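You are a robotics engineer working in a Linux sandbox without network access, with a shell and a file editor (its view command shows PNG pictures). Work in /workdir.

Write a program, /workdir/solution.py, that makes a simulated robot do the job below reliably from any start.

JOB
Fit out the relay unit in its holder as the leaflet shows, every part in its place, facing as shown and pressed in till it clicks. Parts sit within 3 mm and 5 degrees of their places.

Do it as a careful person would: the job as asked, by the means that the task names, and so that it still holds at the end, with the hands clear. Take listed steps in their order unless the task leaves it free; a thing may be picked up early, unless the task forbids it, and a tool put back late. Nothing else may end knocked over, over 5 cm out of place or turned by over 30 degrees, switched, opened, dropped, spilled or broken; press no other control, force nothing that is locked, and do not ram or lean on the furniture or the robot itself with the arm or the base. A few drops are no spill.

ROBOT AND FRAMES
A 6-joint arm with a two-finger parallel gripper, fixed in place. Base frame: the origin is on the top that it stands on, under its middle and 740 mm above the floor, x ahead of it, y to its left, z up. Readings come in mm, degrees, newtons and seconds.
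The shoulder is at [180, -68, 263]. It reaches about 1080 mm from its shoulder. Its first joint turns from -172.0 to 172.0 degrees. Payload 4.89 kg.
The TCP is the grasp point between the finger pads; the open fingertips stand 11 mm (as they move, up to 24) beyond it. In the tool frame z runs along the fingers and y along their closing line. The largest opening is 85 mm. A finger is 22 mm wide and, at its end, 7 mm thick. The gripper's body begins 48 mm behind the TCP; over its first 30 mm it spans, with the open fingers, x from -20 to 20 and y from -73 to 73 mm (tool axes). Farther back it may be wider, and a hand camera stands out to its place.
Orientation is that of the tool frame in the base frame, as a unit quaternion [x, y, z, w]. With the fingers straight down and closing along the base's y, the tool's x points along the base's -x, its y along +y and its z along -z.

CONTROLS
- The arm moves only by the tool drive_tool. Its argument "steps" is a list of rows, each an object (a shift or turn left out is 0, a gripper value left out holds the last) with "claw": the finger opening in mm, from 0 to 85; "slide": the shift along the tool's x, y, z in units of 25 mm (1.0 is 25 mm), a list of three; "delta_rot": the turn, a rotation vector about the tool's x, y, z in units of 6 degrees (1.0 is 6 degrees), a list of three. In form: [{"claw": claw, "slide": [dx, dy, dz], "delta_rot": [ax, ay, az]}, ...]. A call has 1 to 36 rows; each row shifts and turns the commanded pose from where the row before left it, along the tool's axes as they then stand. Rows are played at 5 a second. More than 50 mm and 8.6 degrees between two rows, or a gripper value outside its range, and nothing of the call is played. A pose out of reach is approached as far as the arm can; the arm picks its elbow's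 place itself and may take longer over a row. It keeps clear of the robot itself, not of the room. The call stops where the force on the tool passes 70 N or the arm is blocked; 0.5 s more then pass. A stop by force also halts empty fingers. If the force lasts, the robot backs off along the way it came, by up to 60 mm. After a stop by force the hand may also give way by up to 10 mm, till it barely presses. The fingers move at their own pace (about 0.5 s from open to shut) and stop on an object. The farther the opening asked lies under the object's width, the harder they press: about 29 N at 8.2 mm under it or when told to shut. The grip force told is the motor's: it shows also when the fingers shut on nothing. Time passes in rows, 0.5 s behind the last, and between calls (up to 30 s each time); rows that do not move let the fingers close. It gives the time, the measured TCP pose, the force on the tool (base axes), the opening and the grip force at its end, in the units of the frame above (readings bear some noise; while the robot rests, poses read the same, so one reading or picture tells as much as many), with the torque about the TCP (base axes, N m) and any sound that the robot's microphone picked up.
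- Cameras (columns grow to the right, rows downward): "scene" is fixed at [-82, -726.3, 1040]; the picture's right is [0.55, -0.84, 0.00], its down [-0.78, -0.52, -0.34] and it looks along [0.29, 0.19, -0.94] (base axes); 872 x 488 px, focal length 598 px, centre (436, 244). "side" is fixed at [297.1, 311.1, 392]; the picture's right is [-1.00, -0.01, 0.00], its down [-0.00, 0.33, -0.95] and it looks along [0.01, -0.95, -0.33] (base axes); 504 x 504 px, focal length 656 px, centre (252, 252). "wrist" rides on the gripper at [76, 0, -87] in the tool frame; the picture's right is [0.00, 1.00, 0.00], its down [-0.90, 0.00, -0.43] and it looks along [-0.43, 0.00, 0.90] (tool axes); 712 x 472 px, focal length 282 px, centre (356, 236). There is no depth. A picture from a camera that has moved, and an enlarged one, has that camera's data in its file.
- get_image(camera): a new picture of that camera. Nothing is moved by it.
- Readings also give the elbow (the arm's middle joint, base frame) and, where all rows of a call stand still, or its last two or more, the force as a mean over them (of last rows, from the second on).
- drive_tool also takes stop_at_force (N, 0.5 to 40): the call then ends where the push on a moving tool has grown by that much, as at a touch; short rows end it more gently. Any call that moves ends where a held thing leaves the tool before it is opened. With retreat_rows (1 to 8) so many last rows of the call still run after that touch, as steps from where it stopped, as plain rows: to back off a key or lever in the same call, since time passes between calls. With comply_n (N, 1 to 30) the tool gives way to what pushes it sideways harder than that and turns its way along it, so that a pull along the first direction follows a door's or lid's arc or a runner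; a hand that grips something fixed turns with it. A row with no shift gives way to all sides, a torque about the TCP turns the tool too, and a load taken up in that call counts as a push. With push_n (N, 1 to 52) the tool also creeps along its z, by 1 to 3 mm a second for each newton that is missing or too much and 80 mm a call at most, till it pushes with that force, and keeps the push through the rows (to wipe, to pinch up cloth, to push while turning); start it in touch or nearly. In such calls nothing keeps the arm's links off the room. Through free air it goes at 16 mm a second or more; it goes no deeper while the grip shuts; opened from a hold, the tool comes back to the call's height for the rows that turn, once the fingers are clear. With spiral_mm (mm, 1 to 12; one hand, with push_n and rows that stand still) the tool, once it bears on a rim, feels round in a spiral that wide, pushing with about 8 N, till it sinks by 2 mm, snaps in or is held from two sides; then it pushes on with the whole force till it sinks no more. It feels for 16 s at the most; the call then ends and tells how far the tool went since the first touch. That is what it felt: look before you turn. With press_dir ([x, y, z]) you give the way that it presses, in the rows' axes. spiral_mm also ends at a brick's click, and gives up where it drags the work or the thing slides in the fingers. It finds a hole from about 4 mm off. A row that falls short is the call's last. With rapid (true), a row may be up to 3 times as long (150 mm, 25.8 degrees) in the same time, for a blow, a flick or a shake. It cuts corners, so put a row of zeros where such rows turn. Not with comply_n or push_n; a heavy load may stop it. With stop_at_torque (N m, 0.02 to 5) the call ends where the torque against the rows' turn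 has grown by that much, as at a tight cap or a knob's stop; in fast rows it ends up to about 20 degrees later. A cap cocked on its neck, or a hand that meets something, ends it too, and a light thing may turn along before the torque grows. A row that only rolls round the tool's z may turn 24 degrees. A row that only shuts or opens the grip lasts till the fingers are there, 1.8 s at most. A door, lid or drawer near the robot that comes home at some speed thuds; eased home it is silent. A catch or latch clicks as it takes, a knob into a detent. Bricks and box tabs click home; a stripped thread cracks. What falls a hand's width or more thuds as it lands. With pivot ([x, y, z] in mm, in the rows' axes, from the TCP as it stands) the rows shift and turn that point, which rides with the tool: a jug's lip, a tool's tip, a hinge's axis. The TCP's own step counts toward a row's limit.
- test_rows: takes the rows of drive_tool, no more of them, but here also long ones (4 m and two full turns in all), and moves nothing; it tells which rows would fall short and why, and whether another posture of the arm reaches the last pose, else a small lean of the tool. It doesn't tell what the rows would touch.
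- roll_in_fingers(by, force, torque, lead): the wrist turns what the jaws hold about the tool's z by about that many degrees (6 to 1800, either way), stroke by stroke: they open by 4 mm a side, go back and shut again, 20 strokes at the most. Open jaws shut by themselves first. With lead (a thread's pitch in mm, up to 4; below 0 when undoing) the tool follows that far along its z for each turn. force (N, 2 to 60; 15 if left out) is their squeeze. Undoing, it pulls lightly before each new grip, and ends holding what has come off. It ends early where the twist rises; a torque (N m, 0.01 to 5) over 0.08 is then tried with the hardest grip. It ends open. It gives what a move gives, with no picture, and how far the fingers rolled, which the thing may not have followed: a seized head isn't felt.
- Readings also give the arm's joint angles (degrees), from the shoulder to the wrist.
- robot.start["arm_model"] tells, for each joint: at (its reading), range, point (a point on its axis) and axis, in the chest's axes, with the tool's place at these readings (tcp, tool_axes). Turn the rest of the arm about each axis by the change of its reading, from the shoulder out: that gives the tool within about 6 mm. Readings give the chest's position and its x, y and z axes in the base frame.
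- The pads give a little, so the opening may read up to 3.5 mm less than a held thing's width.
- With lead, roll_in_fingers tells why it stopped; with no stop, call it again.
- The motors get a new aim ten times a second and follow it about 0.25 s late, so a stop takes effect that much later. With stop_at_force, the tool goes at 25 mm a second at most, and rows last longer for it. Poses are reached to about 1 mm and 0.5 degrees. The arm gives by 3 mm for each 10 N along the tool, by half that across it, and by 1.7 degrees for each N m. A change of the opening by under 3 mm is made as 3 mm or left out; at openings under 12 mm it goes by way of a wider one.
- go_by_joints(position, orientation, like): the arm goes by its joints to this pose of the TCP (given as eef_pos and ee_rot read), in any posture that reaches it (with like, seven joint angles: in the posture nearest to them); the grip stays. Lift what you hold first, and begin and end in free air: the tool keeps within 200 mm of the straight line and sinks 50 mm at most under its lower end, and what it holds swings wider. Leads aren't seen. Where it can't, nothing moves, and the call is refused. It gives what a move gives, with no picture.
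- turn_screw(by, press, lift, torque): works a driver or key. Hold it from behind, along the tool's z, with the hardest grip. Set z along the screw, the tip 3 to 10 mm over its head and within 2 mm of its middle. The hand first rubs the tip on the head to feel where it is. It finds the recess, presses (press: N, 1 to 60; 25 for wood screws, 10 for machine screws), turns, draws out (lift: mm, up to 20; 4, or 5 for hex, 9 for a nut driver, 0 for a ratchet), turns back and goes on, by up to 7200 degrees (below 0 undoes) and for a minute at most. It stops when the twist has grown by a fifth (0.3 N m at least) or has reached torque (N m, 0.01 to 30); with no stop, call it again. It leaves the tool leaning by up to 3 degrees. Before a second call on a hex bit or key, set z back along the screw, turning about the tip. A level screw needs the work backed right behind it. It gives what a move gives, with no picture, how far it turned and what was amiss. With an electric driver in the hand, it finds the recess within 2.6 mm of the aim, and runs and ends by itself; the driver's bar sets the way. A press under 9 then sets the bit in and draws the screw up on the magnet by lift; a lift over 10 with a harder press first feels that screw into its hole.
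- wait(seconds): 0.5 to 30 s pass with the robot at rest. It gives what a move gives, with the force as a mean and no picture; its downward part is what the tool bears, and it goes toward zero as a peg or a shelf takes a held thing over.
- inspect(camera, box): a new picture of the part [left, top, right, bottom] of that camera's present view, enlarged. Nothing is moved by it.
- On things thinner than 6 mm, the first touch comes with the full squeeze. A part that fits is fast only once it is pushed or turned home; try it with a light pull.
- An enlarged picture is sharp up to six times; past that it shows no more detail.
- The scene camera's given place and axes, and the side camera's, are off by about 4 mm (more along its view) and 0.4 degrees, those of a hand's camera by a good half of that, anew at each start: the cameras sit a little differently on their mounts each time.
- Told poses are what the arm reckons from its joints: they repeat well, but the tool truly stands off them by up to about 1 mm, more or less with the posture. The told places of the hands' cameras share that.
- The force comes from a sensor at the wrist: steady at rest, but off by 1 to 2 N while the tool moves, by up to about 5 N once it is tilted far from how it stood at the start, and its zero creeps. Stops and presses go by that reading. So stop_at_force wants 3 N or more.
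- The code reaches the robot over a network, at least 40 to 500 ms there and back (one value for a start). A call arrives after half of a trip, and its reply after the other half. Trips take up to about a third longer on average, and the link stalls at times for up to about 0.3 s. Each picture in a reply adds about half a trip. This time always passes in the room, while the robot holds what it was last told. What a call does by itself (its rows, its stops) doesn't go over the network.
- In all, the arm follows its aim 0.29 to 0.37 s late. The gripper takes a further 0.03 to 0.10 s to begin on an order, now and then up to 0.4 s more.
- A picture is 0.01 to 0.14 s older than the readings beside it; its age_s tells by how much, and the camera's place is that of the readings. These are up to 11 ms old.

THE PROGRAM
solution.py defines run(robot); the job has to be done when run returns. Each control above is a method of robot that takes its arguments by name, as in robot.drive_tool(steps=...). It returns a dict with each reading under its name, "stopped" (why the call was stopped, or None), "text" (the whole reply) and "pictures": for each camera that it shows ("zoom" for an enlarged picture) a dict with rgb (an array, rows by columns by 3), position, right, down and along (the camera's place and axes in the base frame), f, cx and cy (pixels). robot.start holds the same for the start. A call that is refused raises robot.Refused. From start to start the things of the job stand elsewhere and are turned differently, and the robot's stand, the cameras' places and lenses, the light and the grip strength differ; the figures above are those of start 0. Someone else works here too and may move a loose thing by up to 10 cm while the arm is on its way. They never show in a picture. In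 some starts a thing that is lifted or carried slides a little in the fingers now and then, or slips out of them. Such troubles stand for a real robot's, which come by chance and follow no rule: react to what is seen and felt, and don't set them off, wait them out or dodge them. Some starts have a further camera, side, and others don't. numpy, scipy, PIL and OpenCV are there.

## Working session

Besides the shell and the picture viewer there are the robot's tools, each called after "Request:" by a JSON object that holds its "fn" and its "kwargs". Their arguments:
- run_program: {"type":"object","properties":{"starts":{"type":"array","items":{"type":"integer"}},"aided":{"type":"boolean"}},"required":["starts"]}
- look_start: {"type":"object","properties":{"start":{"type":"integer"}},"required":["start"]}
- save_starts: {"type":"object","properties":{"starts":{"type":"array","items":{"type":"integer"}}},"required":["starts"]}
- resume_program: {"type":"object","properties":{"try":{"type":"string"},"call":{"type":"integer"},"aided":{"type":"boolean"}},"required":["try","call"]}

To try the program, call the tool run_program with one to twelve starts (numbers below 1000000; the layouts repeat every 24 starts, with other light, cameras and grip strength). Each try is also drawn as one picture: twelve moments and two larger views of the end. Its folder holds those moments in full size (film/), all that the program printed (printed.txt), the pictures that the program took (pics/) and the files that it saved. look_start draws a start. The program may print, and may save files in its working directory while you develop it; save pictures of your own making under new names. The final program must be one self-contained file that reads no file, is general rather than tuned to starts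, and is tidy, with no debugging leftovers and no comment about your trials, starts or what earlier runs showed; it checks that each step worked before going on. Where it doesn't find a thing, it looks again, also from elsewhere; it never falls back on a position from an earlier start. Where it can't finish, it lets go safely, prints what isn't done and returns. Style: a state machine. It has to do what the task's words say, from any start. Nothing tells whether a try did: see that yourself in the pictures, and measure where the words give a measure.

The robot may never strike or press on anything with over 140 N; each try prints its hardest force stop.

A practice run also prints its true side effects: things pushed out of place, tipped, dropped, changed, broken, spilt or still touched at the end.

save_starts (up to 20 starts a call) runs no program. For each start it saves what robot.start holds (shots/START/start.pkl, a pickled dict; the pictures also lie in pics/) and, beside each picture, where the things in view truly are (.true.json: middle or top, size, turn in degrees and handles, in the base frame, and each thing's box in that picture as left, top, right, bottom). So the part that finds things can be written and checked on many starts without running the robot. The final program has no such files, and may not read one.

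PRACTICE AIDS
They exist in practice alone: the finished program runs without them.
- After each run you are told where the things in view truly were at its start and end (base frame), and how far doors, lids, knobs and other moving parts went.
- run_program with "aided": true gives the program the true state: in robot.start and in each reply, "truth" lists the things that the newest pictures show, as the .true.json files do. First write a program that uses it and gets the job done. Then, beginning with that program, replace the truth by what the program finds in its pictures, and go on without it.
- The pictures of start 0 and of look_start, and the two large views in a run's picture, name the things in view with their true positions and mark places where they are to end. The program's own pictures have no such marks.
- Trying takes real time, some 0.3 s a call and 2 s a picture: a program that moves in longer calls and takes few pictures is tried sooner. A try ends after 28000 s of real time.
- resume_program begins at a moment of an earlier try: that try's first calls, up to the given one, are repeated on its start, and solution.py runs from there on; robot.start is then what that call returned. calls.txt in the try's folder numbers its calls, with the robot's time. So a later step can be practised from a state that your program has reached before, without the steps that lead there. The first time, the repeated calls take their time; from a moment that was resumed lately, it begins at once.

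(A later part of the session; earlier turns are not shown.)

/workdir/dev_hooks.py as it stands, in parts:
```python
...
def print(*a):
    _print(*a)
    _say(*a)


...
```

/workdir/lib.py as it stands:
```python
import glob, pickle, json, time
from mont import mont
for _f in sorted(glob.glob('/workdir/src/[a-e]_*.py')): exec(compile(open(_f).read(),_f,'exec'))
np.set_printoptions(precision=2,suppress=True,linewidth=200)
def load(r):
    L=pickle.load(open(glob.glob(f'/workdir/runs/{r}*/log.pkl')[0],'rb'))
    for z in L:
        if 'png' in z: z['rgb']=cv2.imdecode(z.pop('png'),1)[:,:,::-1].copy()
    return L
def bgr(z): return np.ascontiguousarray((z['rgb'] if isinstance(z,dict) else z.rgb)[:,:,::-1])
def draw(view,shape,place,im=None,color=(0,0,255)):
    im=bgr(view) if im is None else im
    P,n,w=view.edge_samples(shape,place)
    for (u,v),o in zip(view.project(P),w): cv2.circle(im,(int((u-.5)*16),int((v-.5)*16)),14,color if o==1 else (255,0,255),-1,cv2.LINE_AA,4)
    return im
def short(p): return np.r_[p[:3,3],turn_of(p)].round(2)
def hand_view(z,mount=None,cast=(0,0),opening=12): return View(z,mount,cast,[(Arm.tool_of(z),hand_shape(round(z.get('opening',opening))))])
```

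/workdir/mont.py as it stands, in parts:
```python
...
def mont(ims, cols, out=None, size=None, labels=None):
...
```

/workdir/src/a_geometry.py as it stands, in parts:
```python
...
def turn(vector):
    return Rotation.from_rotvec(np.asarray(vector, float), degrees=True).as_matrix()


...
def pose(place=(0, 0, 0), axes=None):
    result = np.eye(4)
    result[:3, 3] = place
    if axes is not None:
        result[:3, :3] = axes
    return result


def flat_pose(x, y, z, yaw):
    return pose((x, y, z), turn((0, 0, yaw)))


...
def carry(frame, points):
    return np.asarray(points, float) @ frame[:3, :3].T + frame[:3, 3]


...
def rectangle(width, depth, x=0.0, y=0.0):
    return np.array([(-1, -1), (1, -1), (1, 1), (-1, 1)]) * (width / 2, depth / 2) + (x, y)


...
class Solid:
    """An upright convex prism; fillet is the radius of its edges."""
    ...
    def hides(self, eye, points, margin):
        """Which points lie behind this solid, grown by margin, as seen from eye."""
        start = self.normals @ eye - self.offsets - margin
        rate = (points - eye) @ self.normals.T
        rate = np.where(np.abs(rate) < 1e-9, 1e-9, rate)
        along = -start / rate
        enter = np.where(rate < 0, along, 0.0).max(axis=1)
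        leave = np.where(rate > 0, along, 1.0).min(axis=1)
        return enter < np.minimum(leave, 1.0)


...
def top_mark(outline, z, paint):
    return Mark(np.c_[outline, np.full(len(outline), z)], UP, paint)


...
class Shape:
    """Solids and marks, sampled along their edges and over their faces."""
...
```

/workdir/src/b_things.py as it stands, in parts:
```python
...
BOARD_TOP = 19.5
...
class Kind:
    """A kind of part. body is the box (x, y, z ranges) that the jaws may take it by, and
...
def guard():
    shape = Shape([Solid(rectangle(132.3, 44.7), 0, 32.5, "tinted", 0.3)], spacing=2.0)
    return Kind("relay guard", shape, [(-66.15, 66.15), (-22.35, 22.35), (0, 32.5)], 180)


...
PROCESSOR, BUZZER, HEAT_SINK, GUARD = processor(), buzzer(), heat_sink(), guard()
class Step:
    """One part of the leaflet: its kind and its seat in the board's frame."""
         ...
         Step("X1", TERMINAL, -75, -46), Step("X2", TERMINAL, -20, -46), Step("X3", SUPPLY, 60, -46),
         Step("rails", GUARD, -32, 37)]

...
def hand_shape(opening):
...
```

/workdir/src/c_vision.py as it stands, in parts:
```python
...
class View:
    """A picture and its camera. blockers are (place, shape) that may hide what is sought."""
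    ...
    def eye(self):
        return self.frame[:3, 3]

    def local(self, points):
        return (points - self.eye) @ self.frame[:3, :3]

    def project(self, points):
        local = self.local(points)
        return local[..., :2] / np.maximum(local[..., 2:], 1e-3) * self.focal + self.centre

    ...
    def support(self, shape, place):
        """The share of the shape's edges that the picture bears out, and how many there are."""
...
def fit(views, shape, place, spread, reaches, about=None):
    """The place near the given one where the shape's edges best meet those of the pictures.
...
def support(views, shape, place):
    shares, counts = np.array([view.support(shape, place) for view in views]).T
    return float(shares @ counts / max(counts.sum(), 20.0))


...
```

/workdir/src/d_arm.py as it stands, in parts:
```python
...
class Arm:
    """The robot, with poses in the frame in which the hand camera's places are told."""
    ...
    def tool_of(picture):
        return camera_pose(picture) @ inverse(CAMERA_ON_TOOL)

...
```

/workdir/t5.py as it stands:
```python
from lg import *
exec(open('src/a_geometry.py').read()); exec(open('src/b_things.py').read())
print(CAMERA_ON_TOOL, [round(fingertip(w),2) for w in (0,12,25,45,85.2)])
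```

View /workdir/runs/012_start1/film.png

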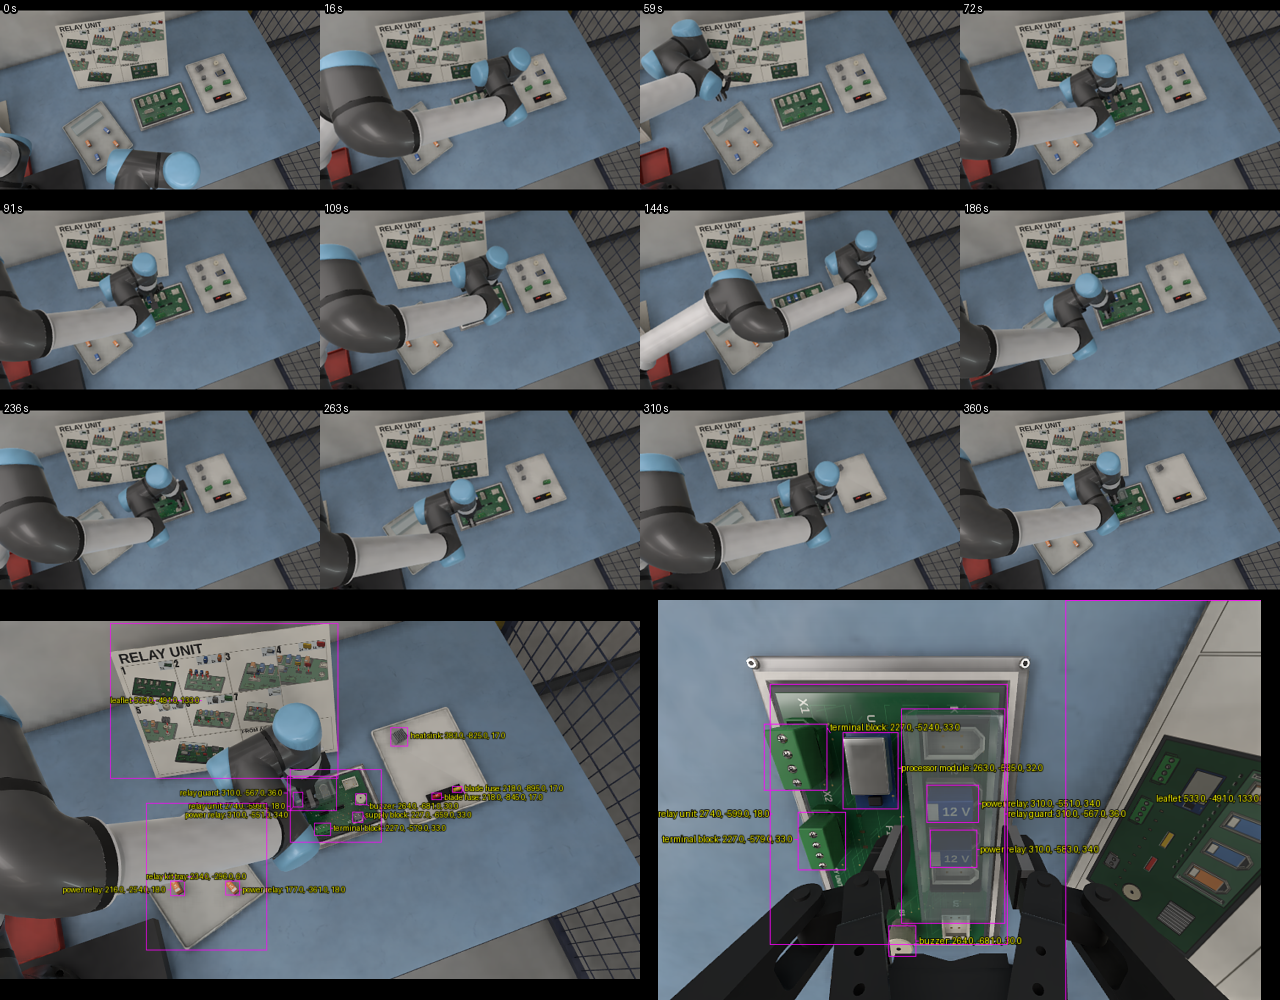

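```bash
cd /workdir; grep -n "== U1" -A42 runs/012_start1/trace.txt | cut -c1-230 | tail -22; cat runs/012_start1/printed.txt | tail -30; cat shots/1/pics/*scene*.true.json | python3 -c "
import json,sys
d=json.load(sys.stdin)
for t in (d if isinstance(d,list) else d.get('things',d)): print(t)" | cut -c1-260
```

```text
140-    [75] drive_tool 2  t153.2 p[261.7, -528.3, 61.1] F[-0.6, -0.3, -0.1] op24.0/38.2   (2.6s)
141-settled [-0.24 -0.19 10.16  0.13 -0.17  0.23] [-0.6, -0.3, -0.1] [0.03, -0.09, 0.03]
142-    [76] drive_tool 11 {'stop_at_force': 4} t155.3 p[262.1, -528.6, 57.5] F[-0.8, 0.7, 1.0] op24.0/37.7 stopped in row 7: the force on the tool changed by as much as was asked; the commanded pose now lies on the row's line, as
143-touch [ 0.06  0.21  6.56  0.13 -0.17  0.23] [-0.8, 0.7, 1.0] [-0.17, -0.11, 0.05]
144-    [77] drive_tool 5 {'push_n': 15, 'press_dir': [0.17, -0.01, 0.98]} t157.0 p[262.1, -527.9, 53.5] F[-0.1, 6.8, 13.3] op24.0/38.1   (3.9s)
145-push 15 [-0.56  0.29  2.58  0.29 -0.33  0.25] [-0.1, 6.8, 13.3] [-0.15, -0.05, 0.06]
146-    [78] drive_tool 5 {'push_n': 25, 'press_dir': [0.17, -0.01, 0.98]} t158.8 p[262.1, -528.1, 51.7] F[-1.2, 6.6, 25.1] op24.0/38.5   (3.5s)
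147-push 25 [-0.53  0.28  0.74  0.3  -0.    0.17] [-1.2, 6.6, 25.1] [0.2, -0.02, 0.05]
148-    [79] drive_tool 5 {'push_n': 35, 'press_dir': [0.17, -0.01, 0.98]} t160.5 p[262.1, -528.1, 51.6] F[-1.9, 9.1, 34.9] op24.0/37.7   (3.1s)
149-push 35 [-0.53  0.28  0.64  0.3  -0.    0.17] [-1.9, 9.1, 34.9] [0.34, -0.02, 0.05]
150-U1 no click
151-    [80] drive_tool 3  t163.1 p[261.8, -528.1, 51.9] F[0.0, 1.0, 0.0] op26.9/0.1   (5.1s)
152-    [81] drive_tool 2  t164.3 p[261.9, -528.4, 76.2] F[0.4, 0.4, 0.6] op26.9/0.0   (1.1s)
153-    [82] pic 22 wrist f1432 (1.3s)
154-seated 0.59 [ 0.14 -0.21 -1.11 -2.53 -0.09 -0.38]
155-== F1 yellow fuse [ 219.07 -895.85    7.12    0.22   -0.23  -89.92] 0 grasps 7.6 s
156-F1 Trouble('no grasp')
157-== F2 red fuse [ 218.7  -845.23    6.9    -0.03    0.11  -89.47] 0 grasps 11.9 s
158-F2 Trouble('no grasp')
159-== B1 buzzer [ 384.19 -910.39    3.69    0.01    0.07 -100.98] 14 grasps 2.2 s
160-    [83] test_rows 12  tNone pNone FNone opNone/None  every row is in reach (14.5s)
161-grasp cost 5.09 pitch -20.0 yaw -101 tool [ -7.67   0.    33.19   0.   160.     0.  ] w 23.0
K1 Trouble('no grasp')
K2 no click
K3 no click
K4 Trouble('no grasp')
U1 no click
F1 Trouble('no grasp')
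F2 Trouble('no grasp')
B1 no click
U2 Trouble('no grasp')
X1 no click
X2 no click
X3 no click
rails not seen in hand 0.3752960719873774 44.9
rails not seen in hand 0.3471573834889493 44.9
rails no click
{'name': 'power relay', 'centre': [177.0, -361.0, 18.0], 'size': [13.0, 29.0, 27.0], 'yaw': -66.0, 'tilt': 0, 'foot_top_z': [4.0, 31.0], 'box': [307, 354, 326, 373]}
{'name': 'power relay', 'centre': [149.0, -276.0, 18.0], 'size': [13.0, 29.0, 27.0], 'yaw': -82.0, 'tilt': 0, 'foot_top_z': [4.0, 31.0], 'box': [257, 390, 275, 411]}
{'name': 'power relay', 'centre': [243.0, -340.0, 18.0], 'size': [13.0, 29.0, 27.0], 'yaw': -58.0, 'tilt': 0, 'foot_top_z': [4.0, 31.0], 'box': [281, 318, 301, 337]}
{'name': 'power relay', 'centre': [216.0, -254.0, 18.0], 'size': [13.0, 29.0, 27.0], 'yaw': -77.0, 'tilt': 0, 'foot_top_z': [4.0, 31.0], 'box': [232, 353, 251, 374]}
{'name': 'blade fuse', 'centre': [218.0, -845.0, 17.0], 'size': [19.0, 5.0, 19.0], 'yaw': -90.0, 'tilt': 0, 'foot_top_z': [7.0, 26.0], 'box': [588, 234, 601, 243]}
{'name': 'blade fuse', 'centre': [218.0, -895.0, 17.0], 'size': [19.0, 5.0, 19.0], 'yaw': -90.0, 'tilt': 0, 'foot_top_z': [7.0, 26.0], 'box': [616, 225, 629, 233]}
{'name': 'terminal block', 'centre': [276.0, -825.0, 16.0], 'size': [31.0, 15.0, 24.0], 'yaw': -82.0, 'tilt': 0, 'foot_top_z': [4.0, 28.0], 'box': [558, 203, 580, 222]}
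{'name': 'terminal block', 'centre': [276.0, -915.0, 16.0], 'size': [31.0, 15.0, 24.0], 'yaw': -96.0, 'tilt': 0, 'foot_top_z': [4.0, 28.0], 'box': [607, 187, 629, 204]}
{'name': 'supply block', 'centre': [331.0, -825.0, 16.0], 'size': [17.0, 15.0, 24.0], 'yaw': -98.0, 'tilt': 0, 'foot_top_z': [4.0, 28.0], 'box': [549, 177, 562, 191]}
{'name': 'processor module', 'centre': [331.0, -910.0, 13.0], 'size': [44.0, 24.0, 18.0], 'yaw': -85.0, 'tilt': 0, 'foot_top_z': [4.0, 22.0], 'box': [586, 160, 615, 181]}
{'name': 'heat sink', 'centre': [383.0, -825.0, 17.0], 'size': [30.0, 24.0, 26.0], 'yaw': -78.0, 'tilt': 0, 'foot_top_z': [4.0, 30.0], 'box': [532, 145, 555, 170]}
{'name': 'buzzer', 'centre': [383.0, -910.0, 14.0], 'size': [23.0, 23.0, 19.0], 'yaw': -90.0, 'tilt': 0, 'foot_top_z': [4.0, 23.0], 'box': [581, 136, 596, 151]}
{'name': 'relay guard', 'centre': [303.0, -274.0, 21.0], 'size': [132.0, 45.0, 33.0], 'yaw': -70.0, 'tilt': 0, 'foot_top_z': [4.0, 37.0], 'box': [193, 267, 284, 344]}
{'name': 'relay unit', 'centre': [273.0, -600.0, 18.0], 'size': [220.0, 130.0, 25.0], 'yaw': -90.0, 'tilt': 0, 'foot_top_z': [6.0, 31.0], 'box': [364, 202, 519, 317]}
{'name': 'relay kit tray', 'centre': [234.0, -296.0, 6.0], 'size': [200.0, 250.0, 12.0], 'yaw': -72.0, 'tilt': 0, 'foot_top_z': [0.0, 12.0], 'box': [170, 248, 363, 448]}
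```

```bash
cd /workdir; cat > t11.py <<'E'
from lib import *
L=load('012')
ims=[];lab=[]
for i,z in enumerate(L):
    if z.get('step')=='U1' or (z.get('step')=='K2' and z['tag'] in('seated',)):
        ims.append(bgr(z)); lab.append(f"{i} {z['tag']}")
mont(ims,3,'v/a.png',(600,400),lab)
E
python3 t11.py; cat mont.py
```

```text
import sys, cv2, numpy as np
def mont(ims, cols, out=None, size=None, labels=None):
    ims=[cv2.imread(i) if isinstance(i,str) else i for i in ims]
    if size: ims=[cv2.resize(i,(size,int(i.shape[0]*size/i.shape[1])),interpolation=cv2.INTER_AREA if size<i.shape[1] else cv2.INTER_CUBIC) for i in ims]
    h=max(i.shape[0] for i in ims); w=max(i.shape[1] for i in ims)
    rows=(len(ims)+cols-1)//cols
    M=np.zeros((rows*h,cols*w,3),np.uint8)
    for k,i in enumerate(ims):
        if i.ndim==2: i=np.dstack([i]*3)
        M[k//cols*h:k//cols*h+i.shape[0],k%cols*w:k%cols*w+i.shape[1]]=i
        if labels: cv2.putText(M,str(labels[k]),(k%cols*w+4,k//cols*h+16),0,0.5,(0,255,255),1)
    if out: cv2.imwrite(out,M)
    return M
if __name__=='__main__':
    import os
    mont(sys.argv[4:],int(sys.argv[2]),sys.argv[1],int(sys.argv[3]) or None,[os.path.basename(p)[:-4] for p in sys.argv[4:]])Traceback (most recent call last):
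  File "/workdir/t11.py", line 7, in <module>
    mont(ims,3,'v/a.png',(600,400),lab)
    ~~~~^^^^^^^^^^^^^^^^^^^^^^^^^^^^^^^
  File "/workdir/mont.py", line 4, in mont
    if size: ims=[cv2.resize(i,(size,int(i.shape[0]*size/i.shape[1])),interpolation=cv2.INTER_AREA if size<i.shape[1] else cv2.INTER_CUBIC) for i in ims]
                                         ~~~~~~~~~~~~~~~^~~~~~~~~~~
TypeError: unsupported operand type(s) for /: 'tuple' and 'int'
```

View /workdir/v/a.png

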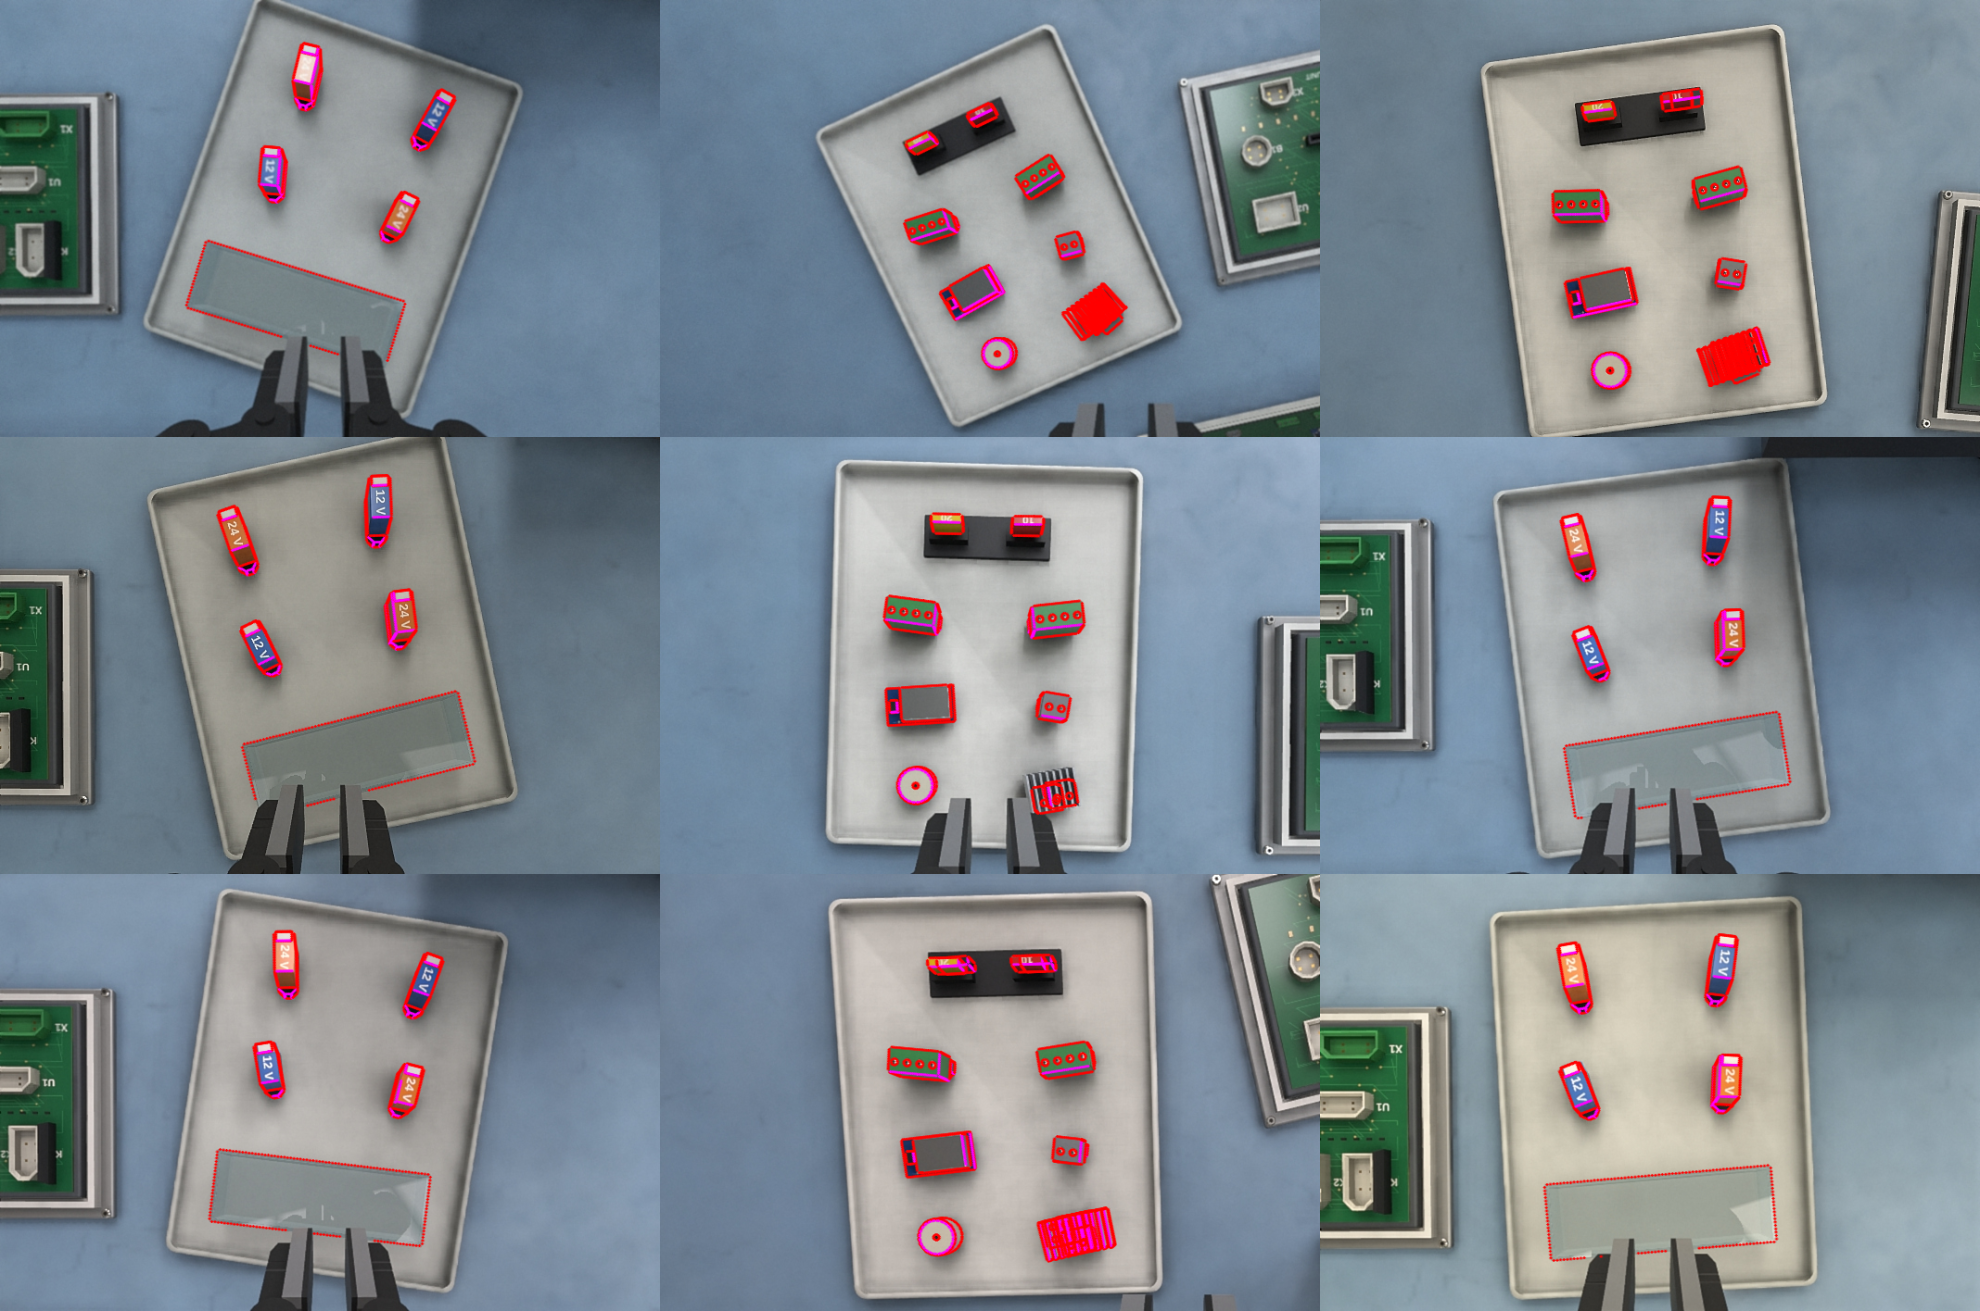

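```bash
cd /workdir; sed -i 's/(600,400)/600/' t11.py; python3 t11.py
```

```text
(no output)
```

View /workdir/v/a.png

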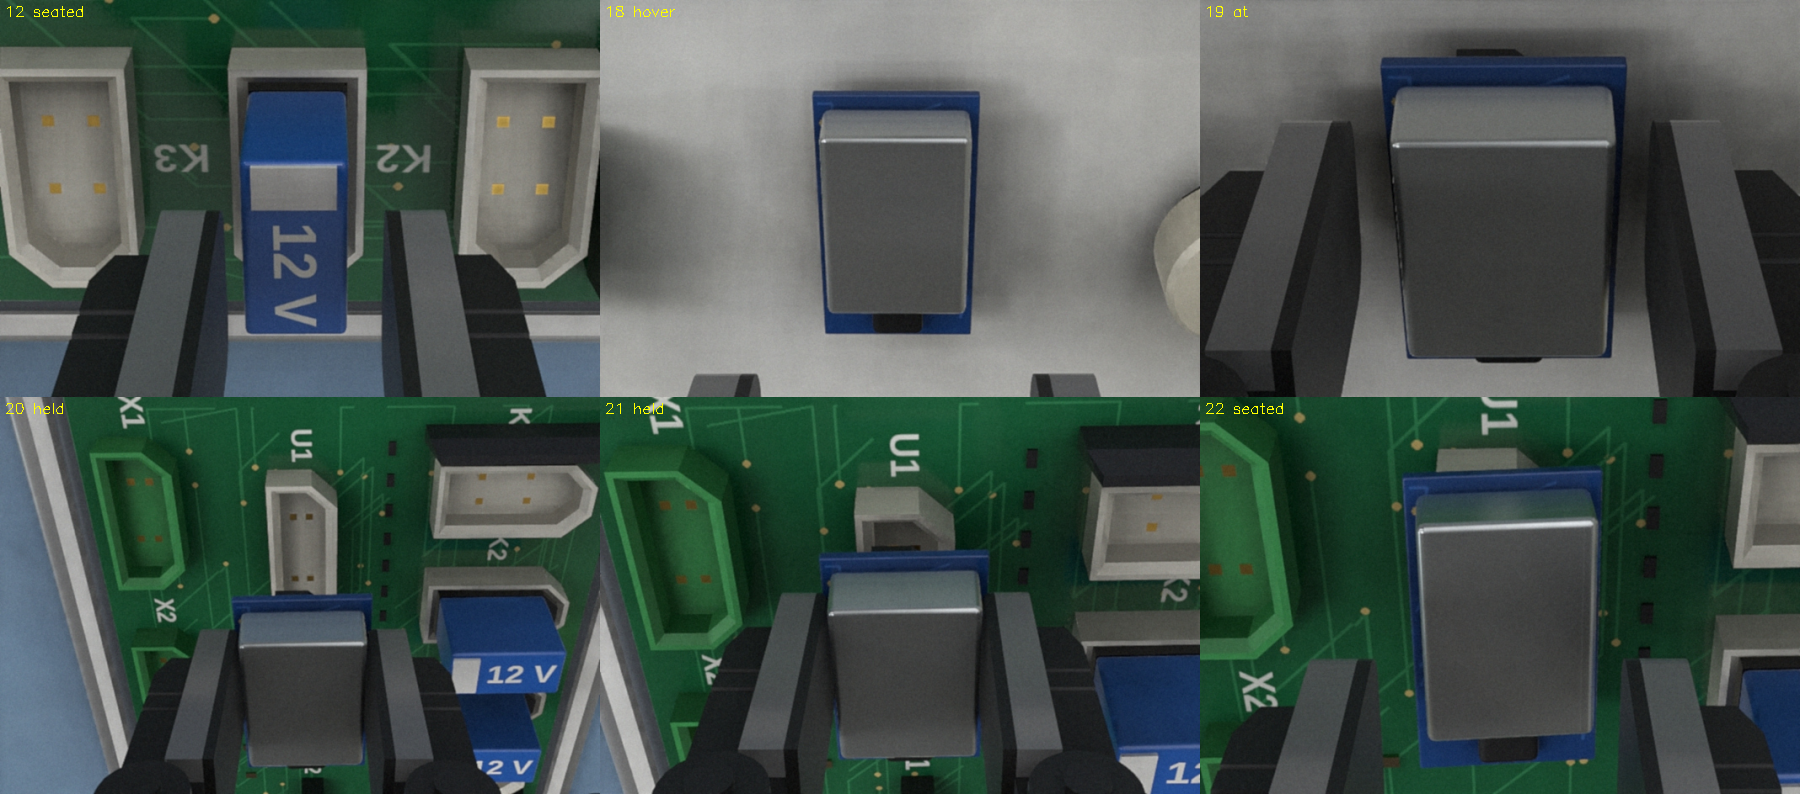

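```bash
cd /workdir; cat > t11.py <<'E'
from lib import *
L=load('012')
ims=[];lab=[]
for i,z in enumerate(L):
    if z.get('step')=='rails':
        ims.append(bgr(z)); lab.append(f"{i} {z['tag']}")
z=L[0]; v=View(z,pose((2.43,0.04,-3.08))); 
h=hand_shape(12); ims.append(draw(v,h,Arm.tool_of(z))); lab.append('hand')
mont(ims,3,'v/a.png',660,lab)
E
python3 t11.py
```

```text
(no output)
```

View /workdir/v/a.png

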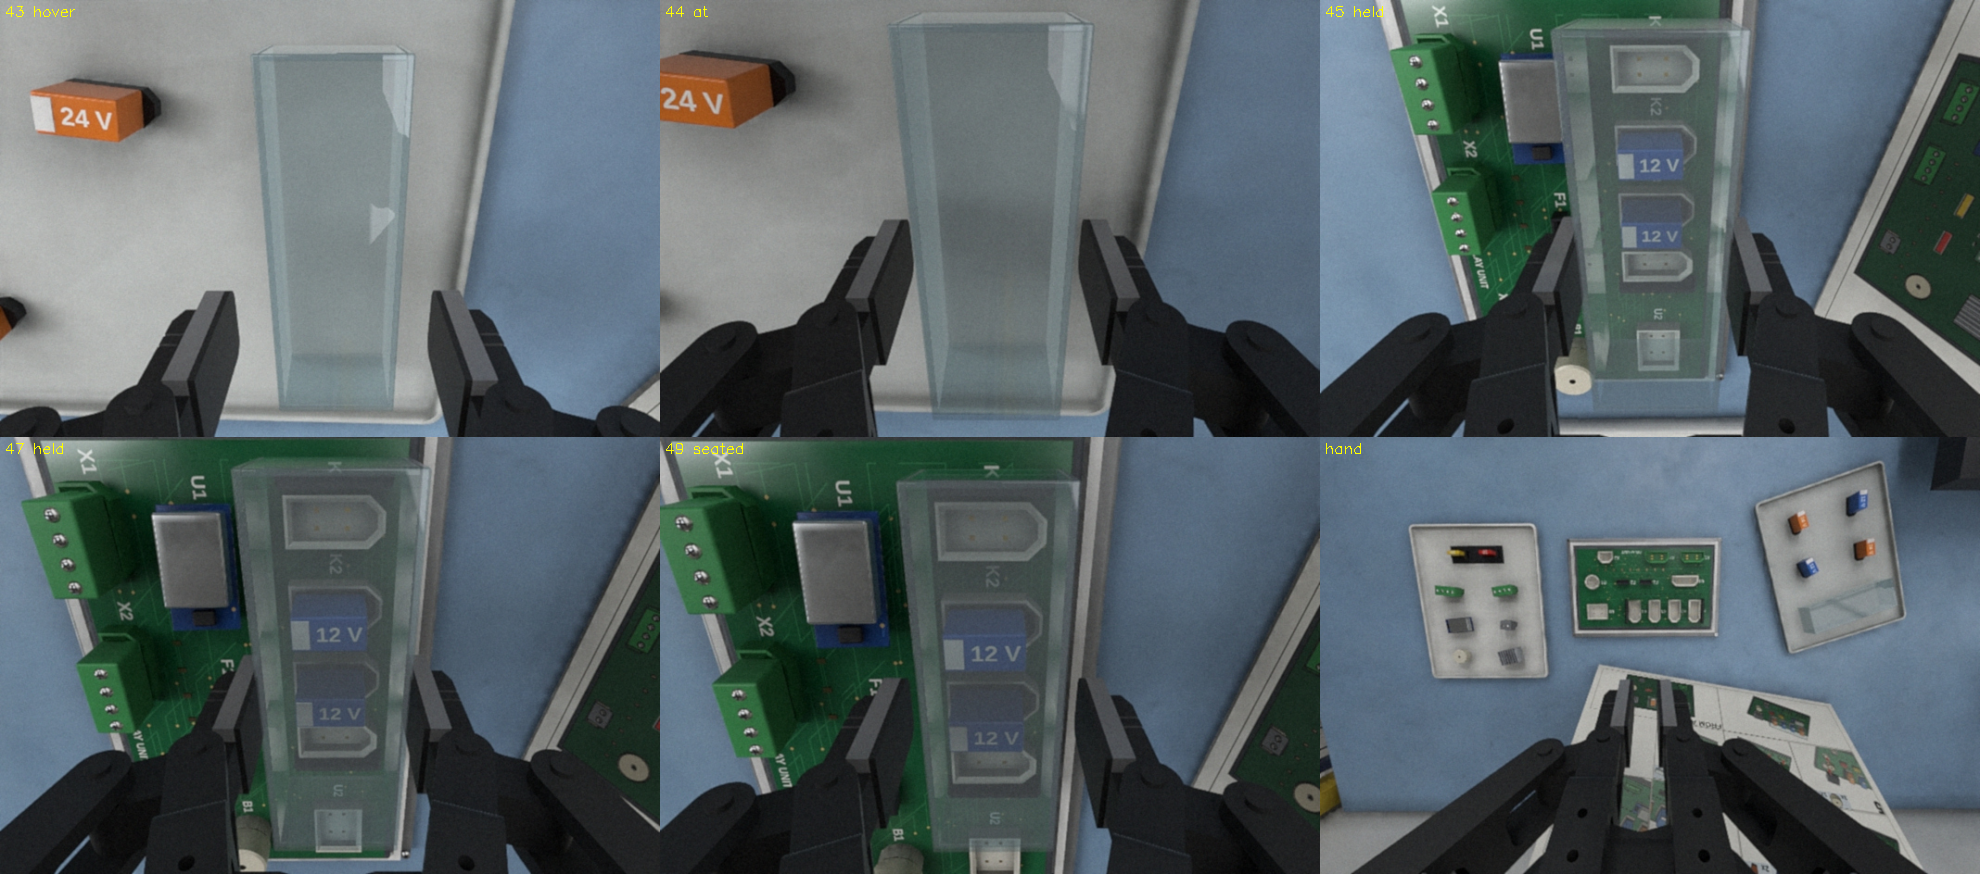

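```bash
cd /workdir; cat > t12.py <<'E'
from lib import *
L=load('012'); M=pose((2.43,0.04,-3.08),turn((-0.07,-0.03,0.06)))
zs=[L[i] for i in (43,44,47)]
ims=[]
for z in zs:
    im=bgr(z)[0:110,220:490].astype(float); im=(im-im.mean())*2+128
    ims.append(cv2.resize(np.clip(im,0,255).astype(np.uint8),None,fx=3.5,fy=3.5,interpolation=cv2.INTER_CUBIC))
    im=bgr(z)[362:472,220:490].astype(float); im=(im-im.mean())*2+128
    ims.append(cv2.resize(np.clip(im,0,255).astype(np.uint8),None,fx=3.5,fy=3.5,interpolation=cv2.INTER_CUBIC))
mont(ims,2,'v/a.png')
vs=[hand_view(z,M) for z in (L[43],L[44])]
import itertools
res=[]
for l,w,h in itertools.product((131,132,133),(44,44.5,45),(32,32.5,33,33.5)):
    s=Shape([Solid(rectangle(l,w),0,h,'tinted',0.3)],spacing=2.0)
    p=fit(vs,s,L[44]['place']@pose((0,0,4.2-L[44]['place'][2,3])),(2,2,0.1,0.1,0.1,2),(1.5,1,.7,.5))
    res.append((round(support(vs,s,p),2),l,w,h,short(p)))
for r in sorted(res,key=lambda r:-r[0])[:6]: print(r)
E
python3 t12.py
```

```text
(0.75, 133, 45, 32, array([ 305.  , -276.6 ,    4.28,   -0.27,   -0.26,  -70.34]))
(0.75, 133, 45, 32.5, array([ 305.  , -276.52,    4.17,   -0.23,   -0.23,  -70.38]))
(0.73, 132, 45, 33, array([ 304.89, -276.13,    4.13,   -0.24,   -0.25,  -70.43]))
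(0.72, 131, 45, 32, array([ 304.63, -275.62,    4.22,   -0.26,   -0.24,  -70.31]))
(0.72, 132, 44.5, 33.5, array([ 304.85, -276.02,    4.24,   -0.25,   -0.23,  -70.39]))
(0.72, 133, 45, 33, array([ 304.99, -276.43,    4.06,   -0.21,   -0.18,  -70.42]))
```

View /workdir/v/a.png

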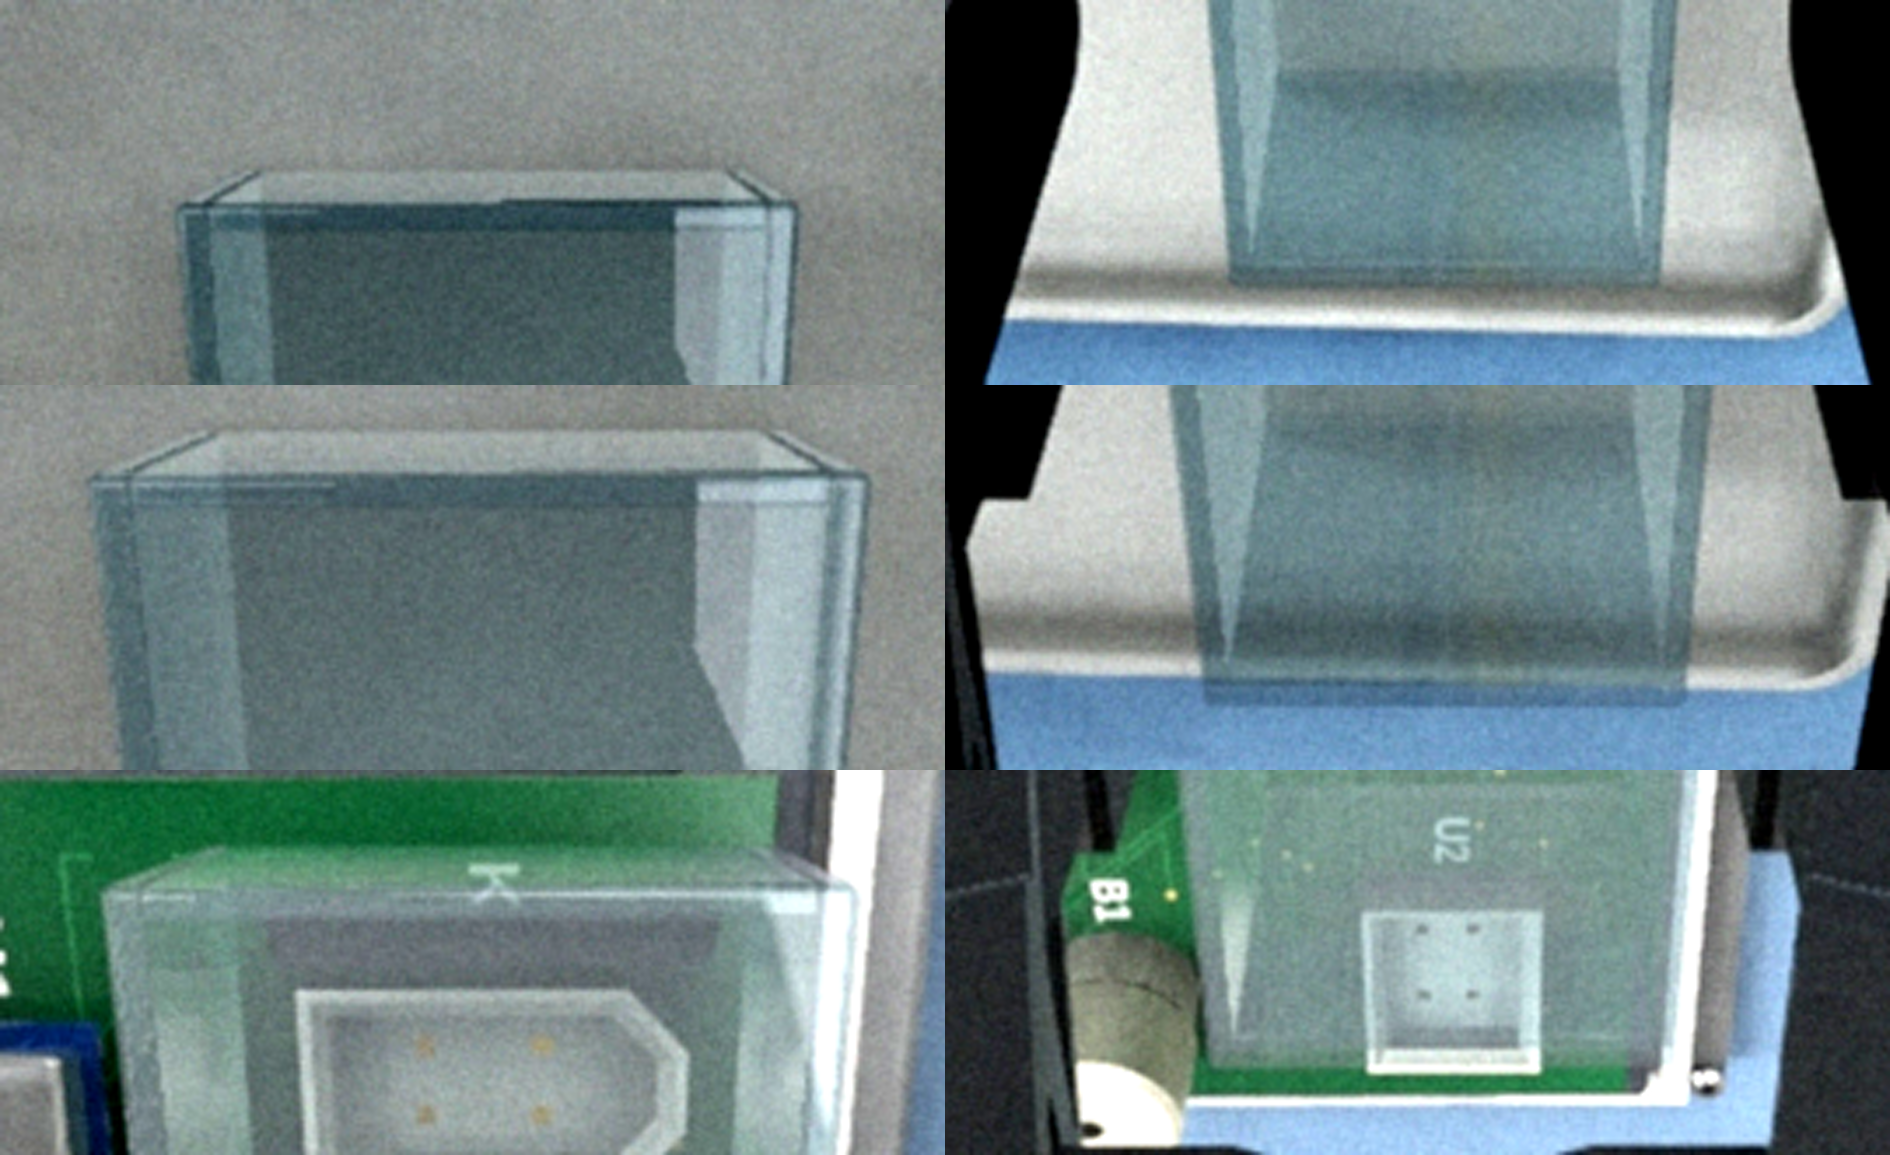

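```bash
cd /workdir; python3 - <<'E'
import re
p='src/a_geometry.py'; s=open(p).read()
s=s.replace('''        """Which points lie behind this solid, grown by margin, as seen from eye."""
''','''        """Which points lie behind this solid, grown by margin, as seen from eye."""
        if self.paint == "tinted":
            return np.zeros(len(points), bool)
''')
open(p,'w').write(s)
E
cat > t12.py <<'E'
from lib import *
L=load('012'); M=pose((2.43,0.04,-3.08),turn((-0.07,-0.03,0.06)))
vs=[hand_view(z,M) for z in (L[43],L[44])]
import itertools
res=[]
P=flat_pose(304.1,-274.6,4.2,-70.3)
def mk(l,w,h,t,b): return Shape([Solid(rectangle(l,w),0,h,'tinted',0.3)],[top_mark(rectangle(l-2*t,w-2*t),h-t,'tinted')]+([top_mark(rectangle(l-b,w-b),0,'tinted')] if b is not None else []),spacing=2.0)
for l,w,h,t,b in itertools.product((131.5,132.3,133),(44.5,45),(32,33),(1.6,2),(None,0,4)):
    s=mk(l,w,h,t,b)
    p=fit(vs,s,P,(2,2,0.1,0.1,0.1,2),(1,.7,.5))
    res.append((round(support(vs,s,p),2),l,w,h,t,b,short(p)))
res.sort(key=lambda r:-r[0])
for b in (None,0,4):
  for r in [r for r in res if r[5]==b][:4]: print(r)
r=[r for r in res if r[5]==4][0]; s=mk(*r[1:6]); p=fit(vs,s,P,(2,2,0.1,0.1,0.1,2),(1,.7,.5))
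mont([draw(v,s,p)[:,150:560] for v in vs],2,'v/a.png',900)
E
python3 t12.py
```

```text
(0.76, 133, 45, 32, 2, None, array([ 304.25, -274.35,    4.32,   -0.04,   -0.06,  -70.4 ]))
(0.75, 132.3, 44.5, 33, 2, None, array([ 304.13, -273.9 ,    4.34,   -0.02,   -0.03,  -70.44]))
(0.75, 133, 45, 33, 2, None, array([ 304.22, -274.19,    3.98,    0.06,    0.03,  -70.4 ]))
(0.73, 132.3, 45, 33, 2, None, array([ 304.19, -274.1 ,    4.05,    0.02,   -0.02,  -70.4 ]))
(0.53, 132.3, 44.5, 33, 2, 0, array([ 304.1 , -273.82,    4.34,   -0.01,   -0.02,  -70.43]))
(0.53, 133, 45, 32, 2, 0, array([ 304.2 , -274.23,    4.34,   -0.03,   -0.04,  -70.4 ]))
(0.53, 133, 45, 33, 2, 0, array([ 304.18, -274.1 ,    4.  ,    0.07,    0.05,  -70.4 ]))
(0.52, 133, 44.5, 33, 2, 0, array([ 304.2 , -274.09,    4.25,    0.04,    0.05,  -70.43]))
(0.75, 133, 45, 32, 2, 4, array([ 304.33, -274.45,    4.32,    0.03,   -0.1 ,  -70.37]))
(0.73, 132.3, 45, 32, 2, 4, array([ 304.32, -274.46,    4.34,    0.01,   -0.11,  -70.37]))
(0.72, 131.5, 45, 32, 2, 4, array([ 304.2 , -274.09,    4.28,    0.05,   -0.05,  -70.37]))
(0.72, 132.3, 45, 33, 2, 4, array([ 304.33, -274.43,    4.01,    0.11,    0.03,  -70.36]))
```

View /workdir/v/a.png

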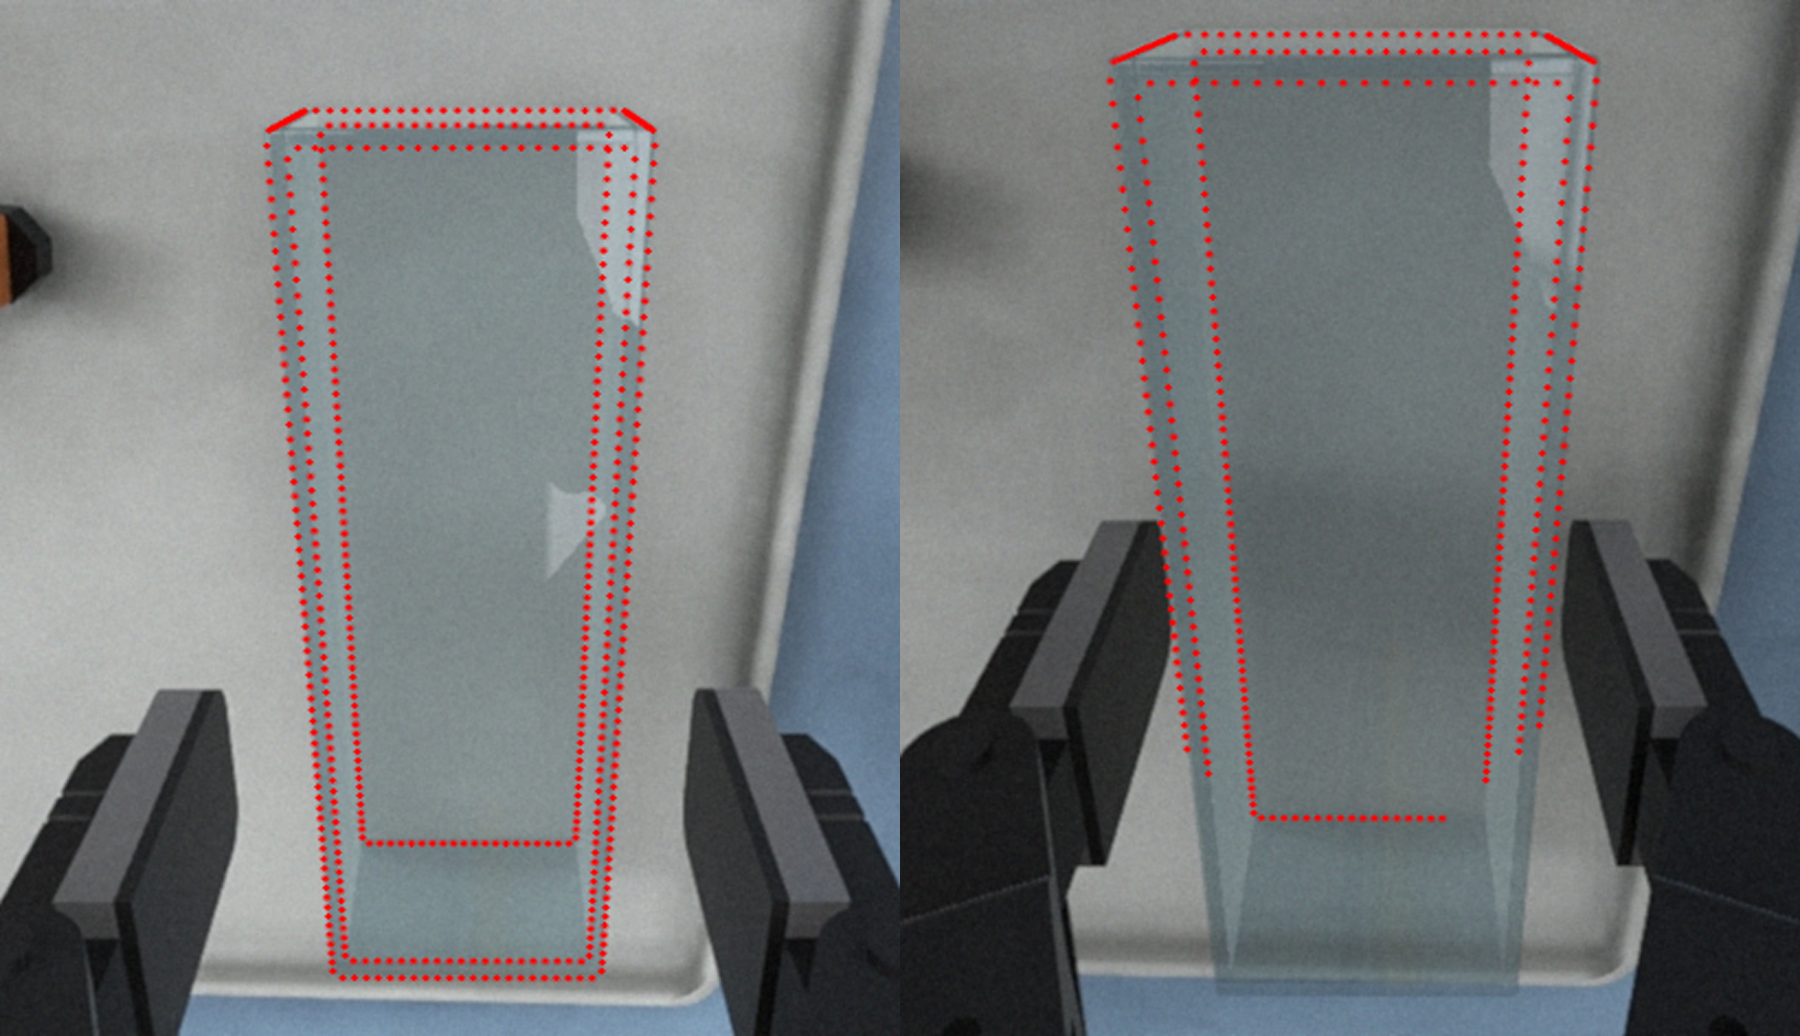

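```bash
cd /workdir; python3 - <<'E'
p='src/b_things.py'; s=open(p).read()
s=s.replace('''    shape = Shape([Solid(rectangle(132.3, 44.7), 0, 32.5, "tinted", 0.3)], spacing=2.0)
    return Kind("relay guard", shape, [(-66.15, 66.15), (-22.35, 22.35), (0, 32.5)], 180)''','''    inside = [top_mark(rectangle(128.5, 40.8), z, "tinted") for z in (0, 30.6)]
    shape = Shape([Solid(rectangle(132.5, 44.8), 0, 32.6, "tinted", 0.3)], inside, spacing=2.0)
    return Kind("relay guard", shape, [(-66.25, 66.25), (-22.4, 22.4), (0, 32.6)], 180)''')
s=s.replace('Step("rails", GUARD, -32, 37)]','Step("rails", GUARD, -32, 37, BOARD_TOP)]')
open(p,'w').write(s)
E
cat > t13.py <<'E'
from lib import *
L=load('012'); M=pose((2.43,0.04,-3.08),turn((-0.07,-0.03,0.06)))
ims=[]
S=pickle.load(open('shots/1/start.pkl','rb'))['pictures']['wrist']
lost=[z for z in L if z.get('tag')=='lost'][0]
for z,op in ((L[0],12),(lost,45),(S,85)):
    v=View(z,M); im=np.clip(bgr(z).astype(float)**0.6*9,0,255).astype(np.uint8); im=cv2.resize(im,None,fx=2,fy=2)
    for s in hand_shape(op).solids:
        c=carry(Arm.tool_of(z),s.corners)
        if v.local(c)[:,2].min()>5:
            P=v.project(c)*2
            for i,j,_,_ in s.edges: cv2.line(im,tuple(P[i].astype(int)),tuple(P[j].astype(int)),(0,0,255),1)
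    ims.append(im[440:,150:1280])
mont(ims,1,'v/a.png')
E
python3 t13.py
```

```text
(no output)
```

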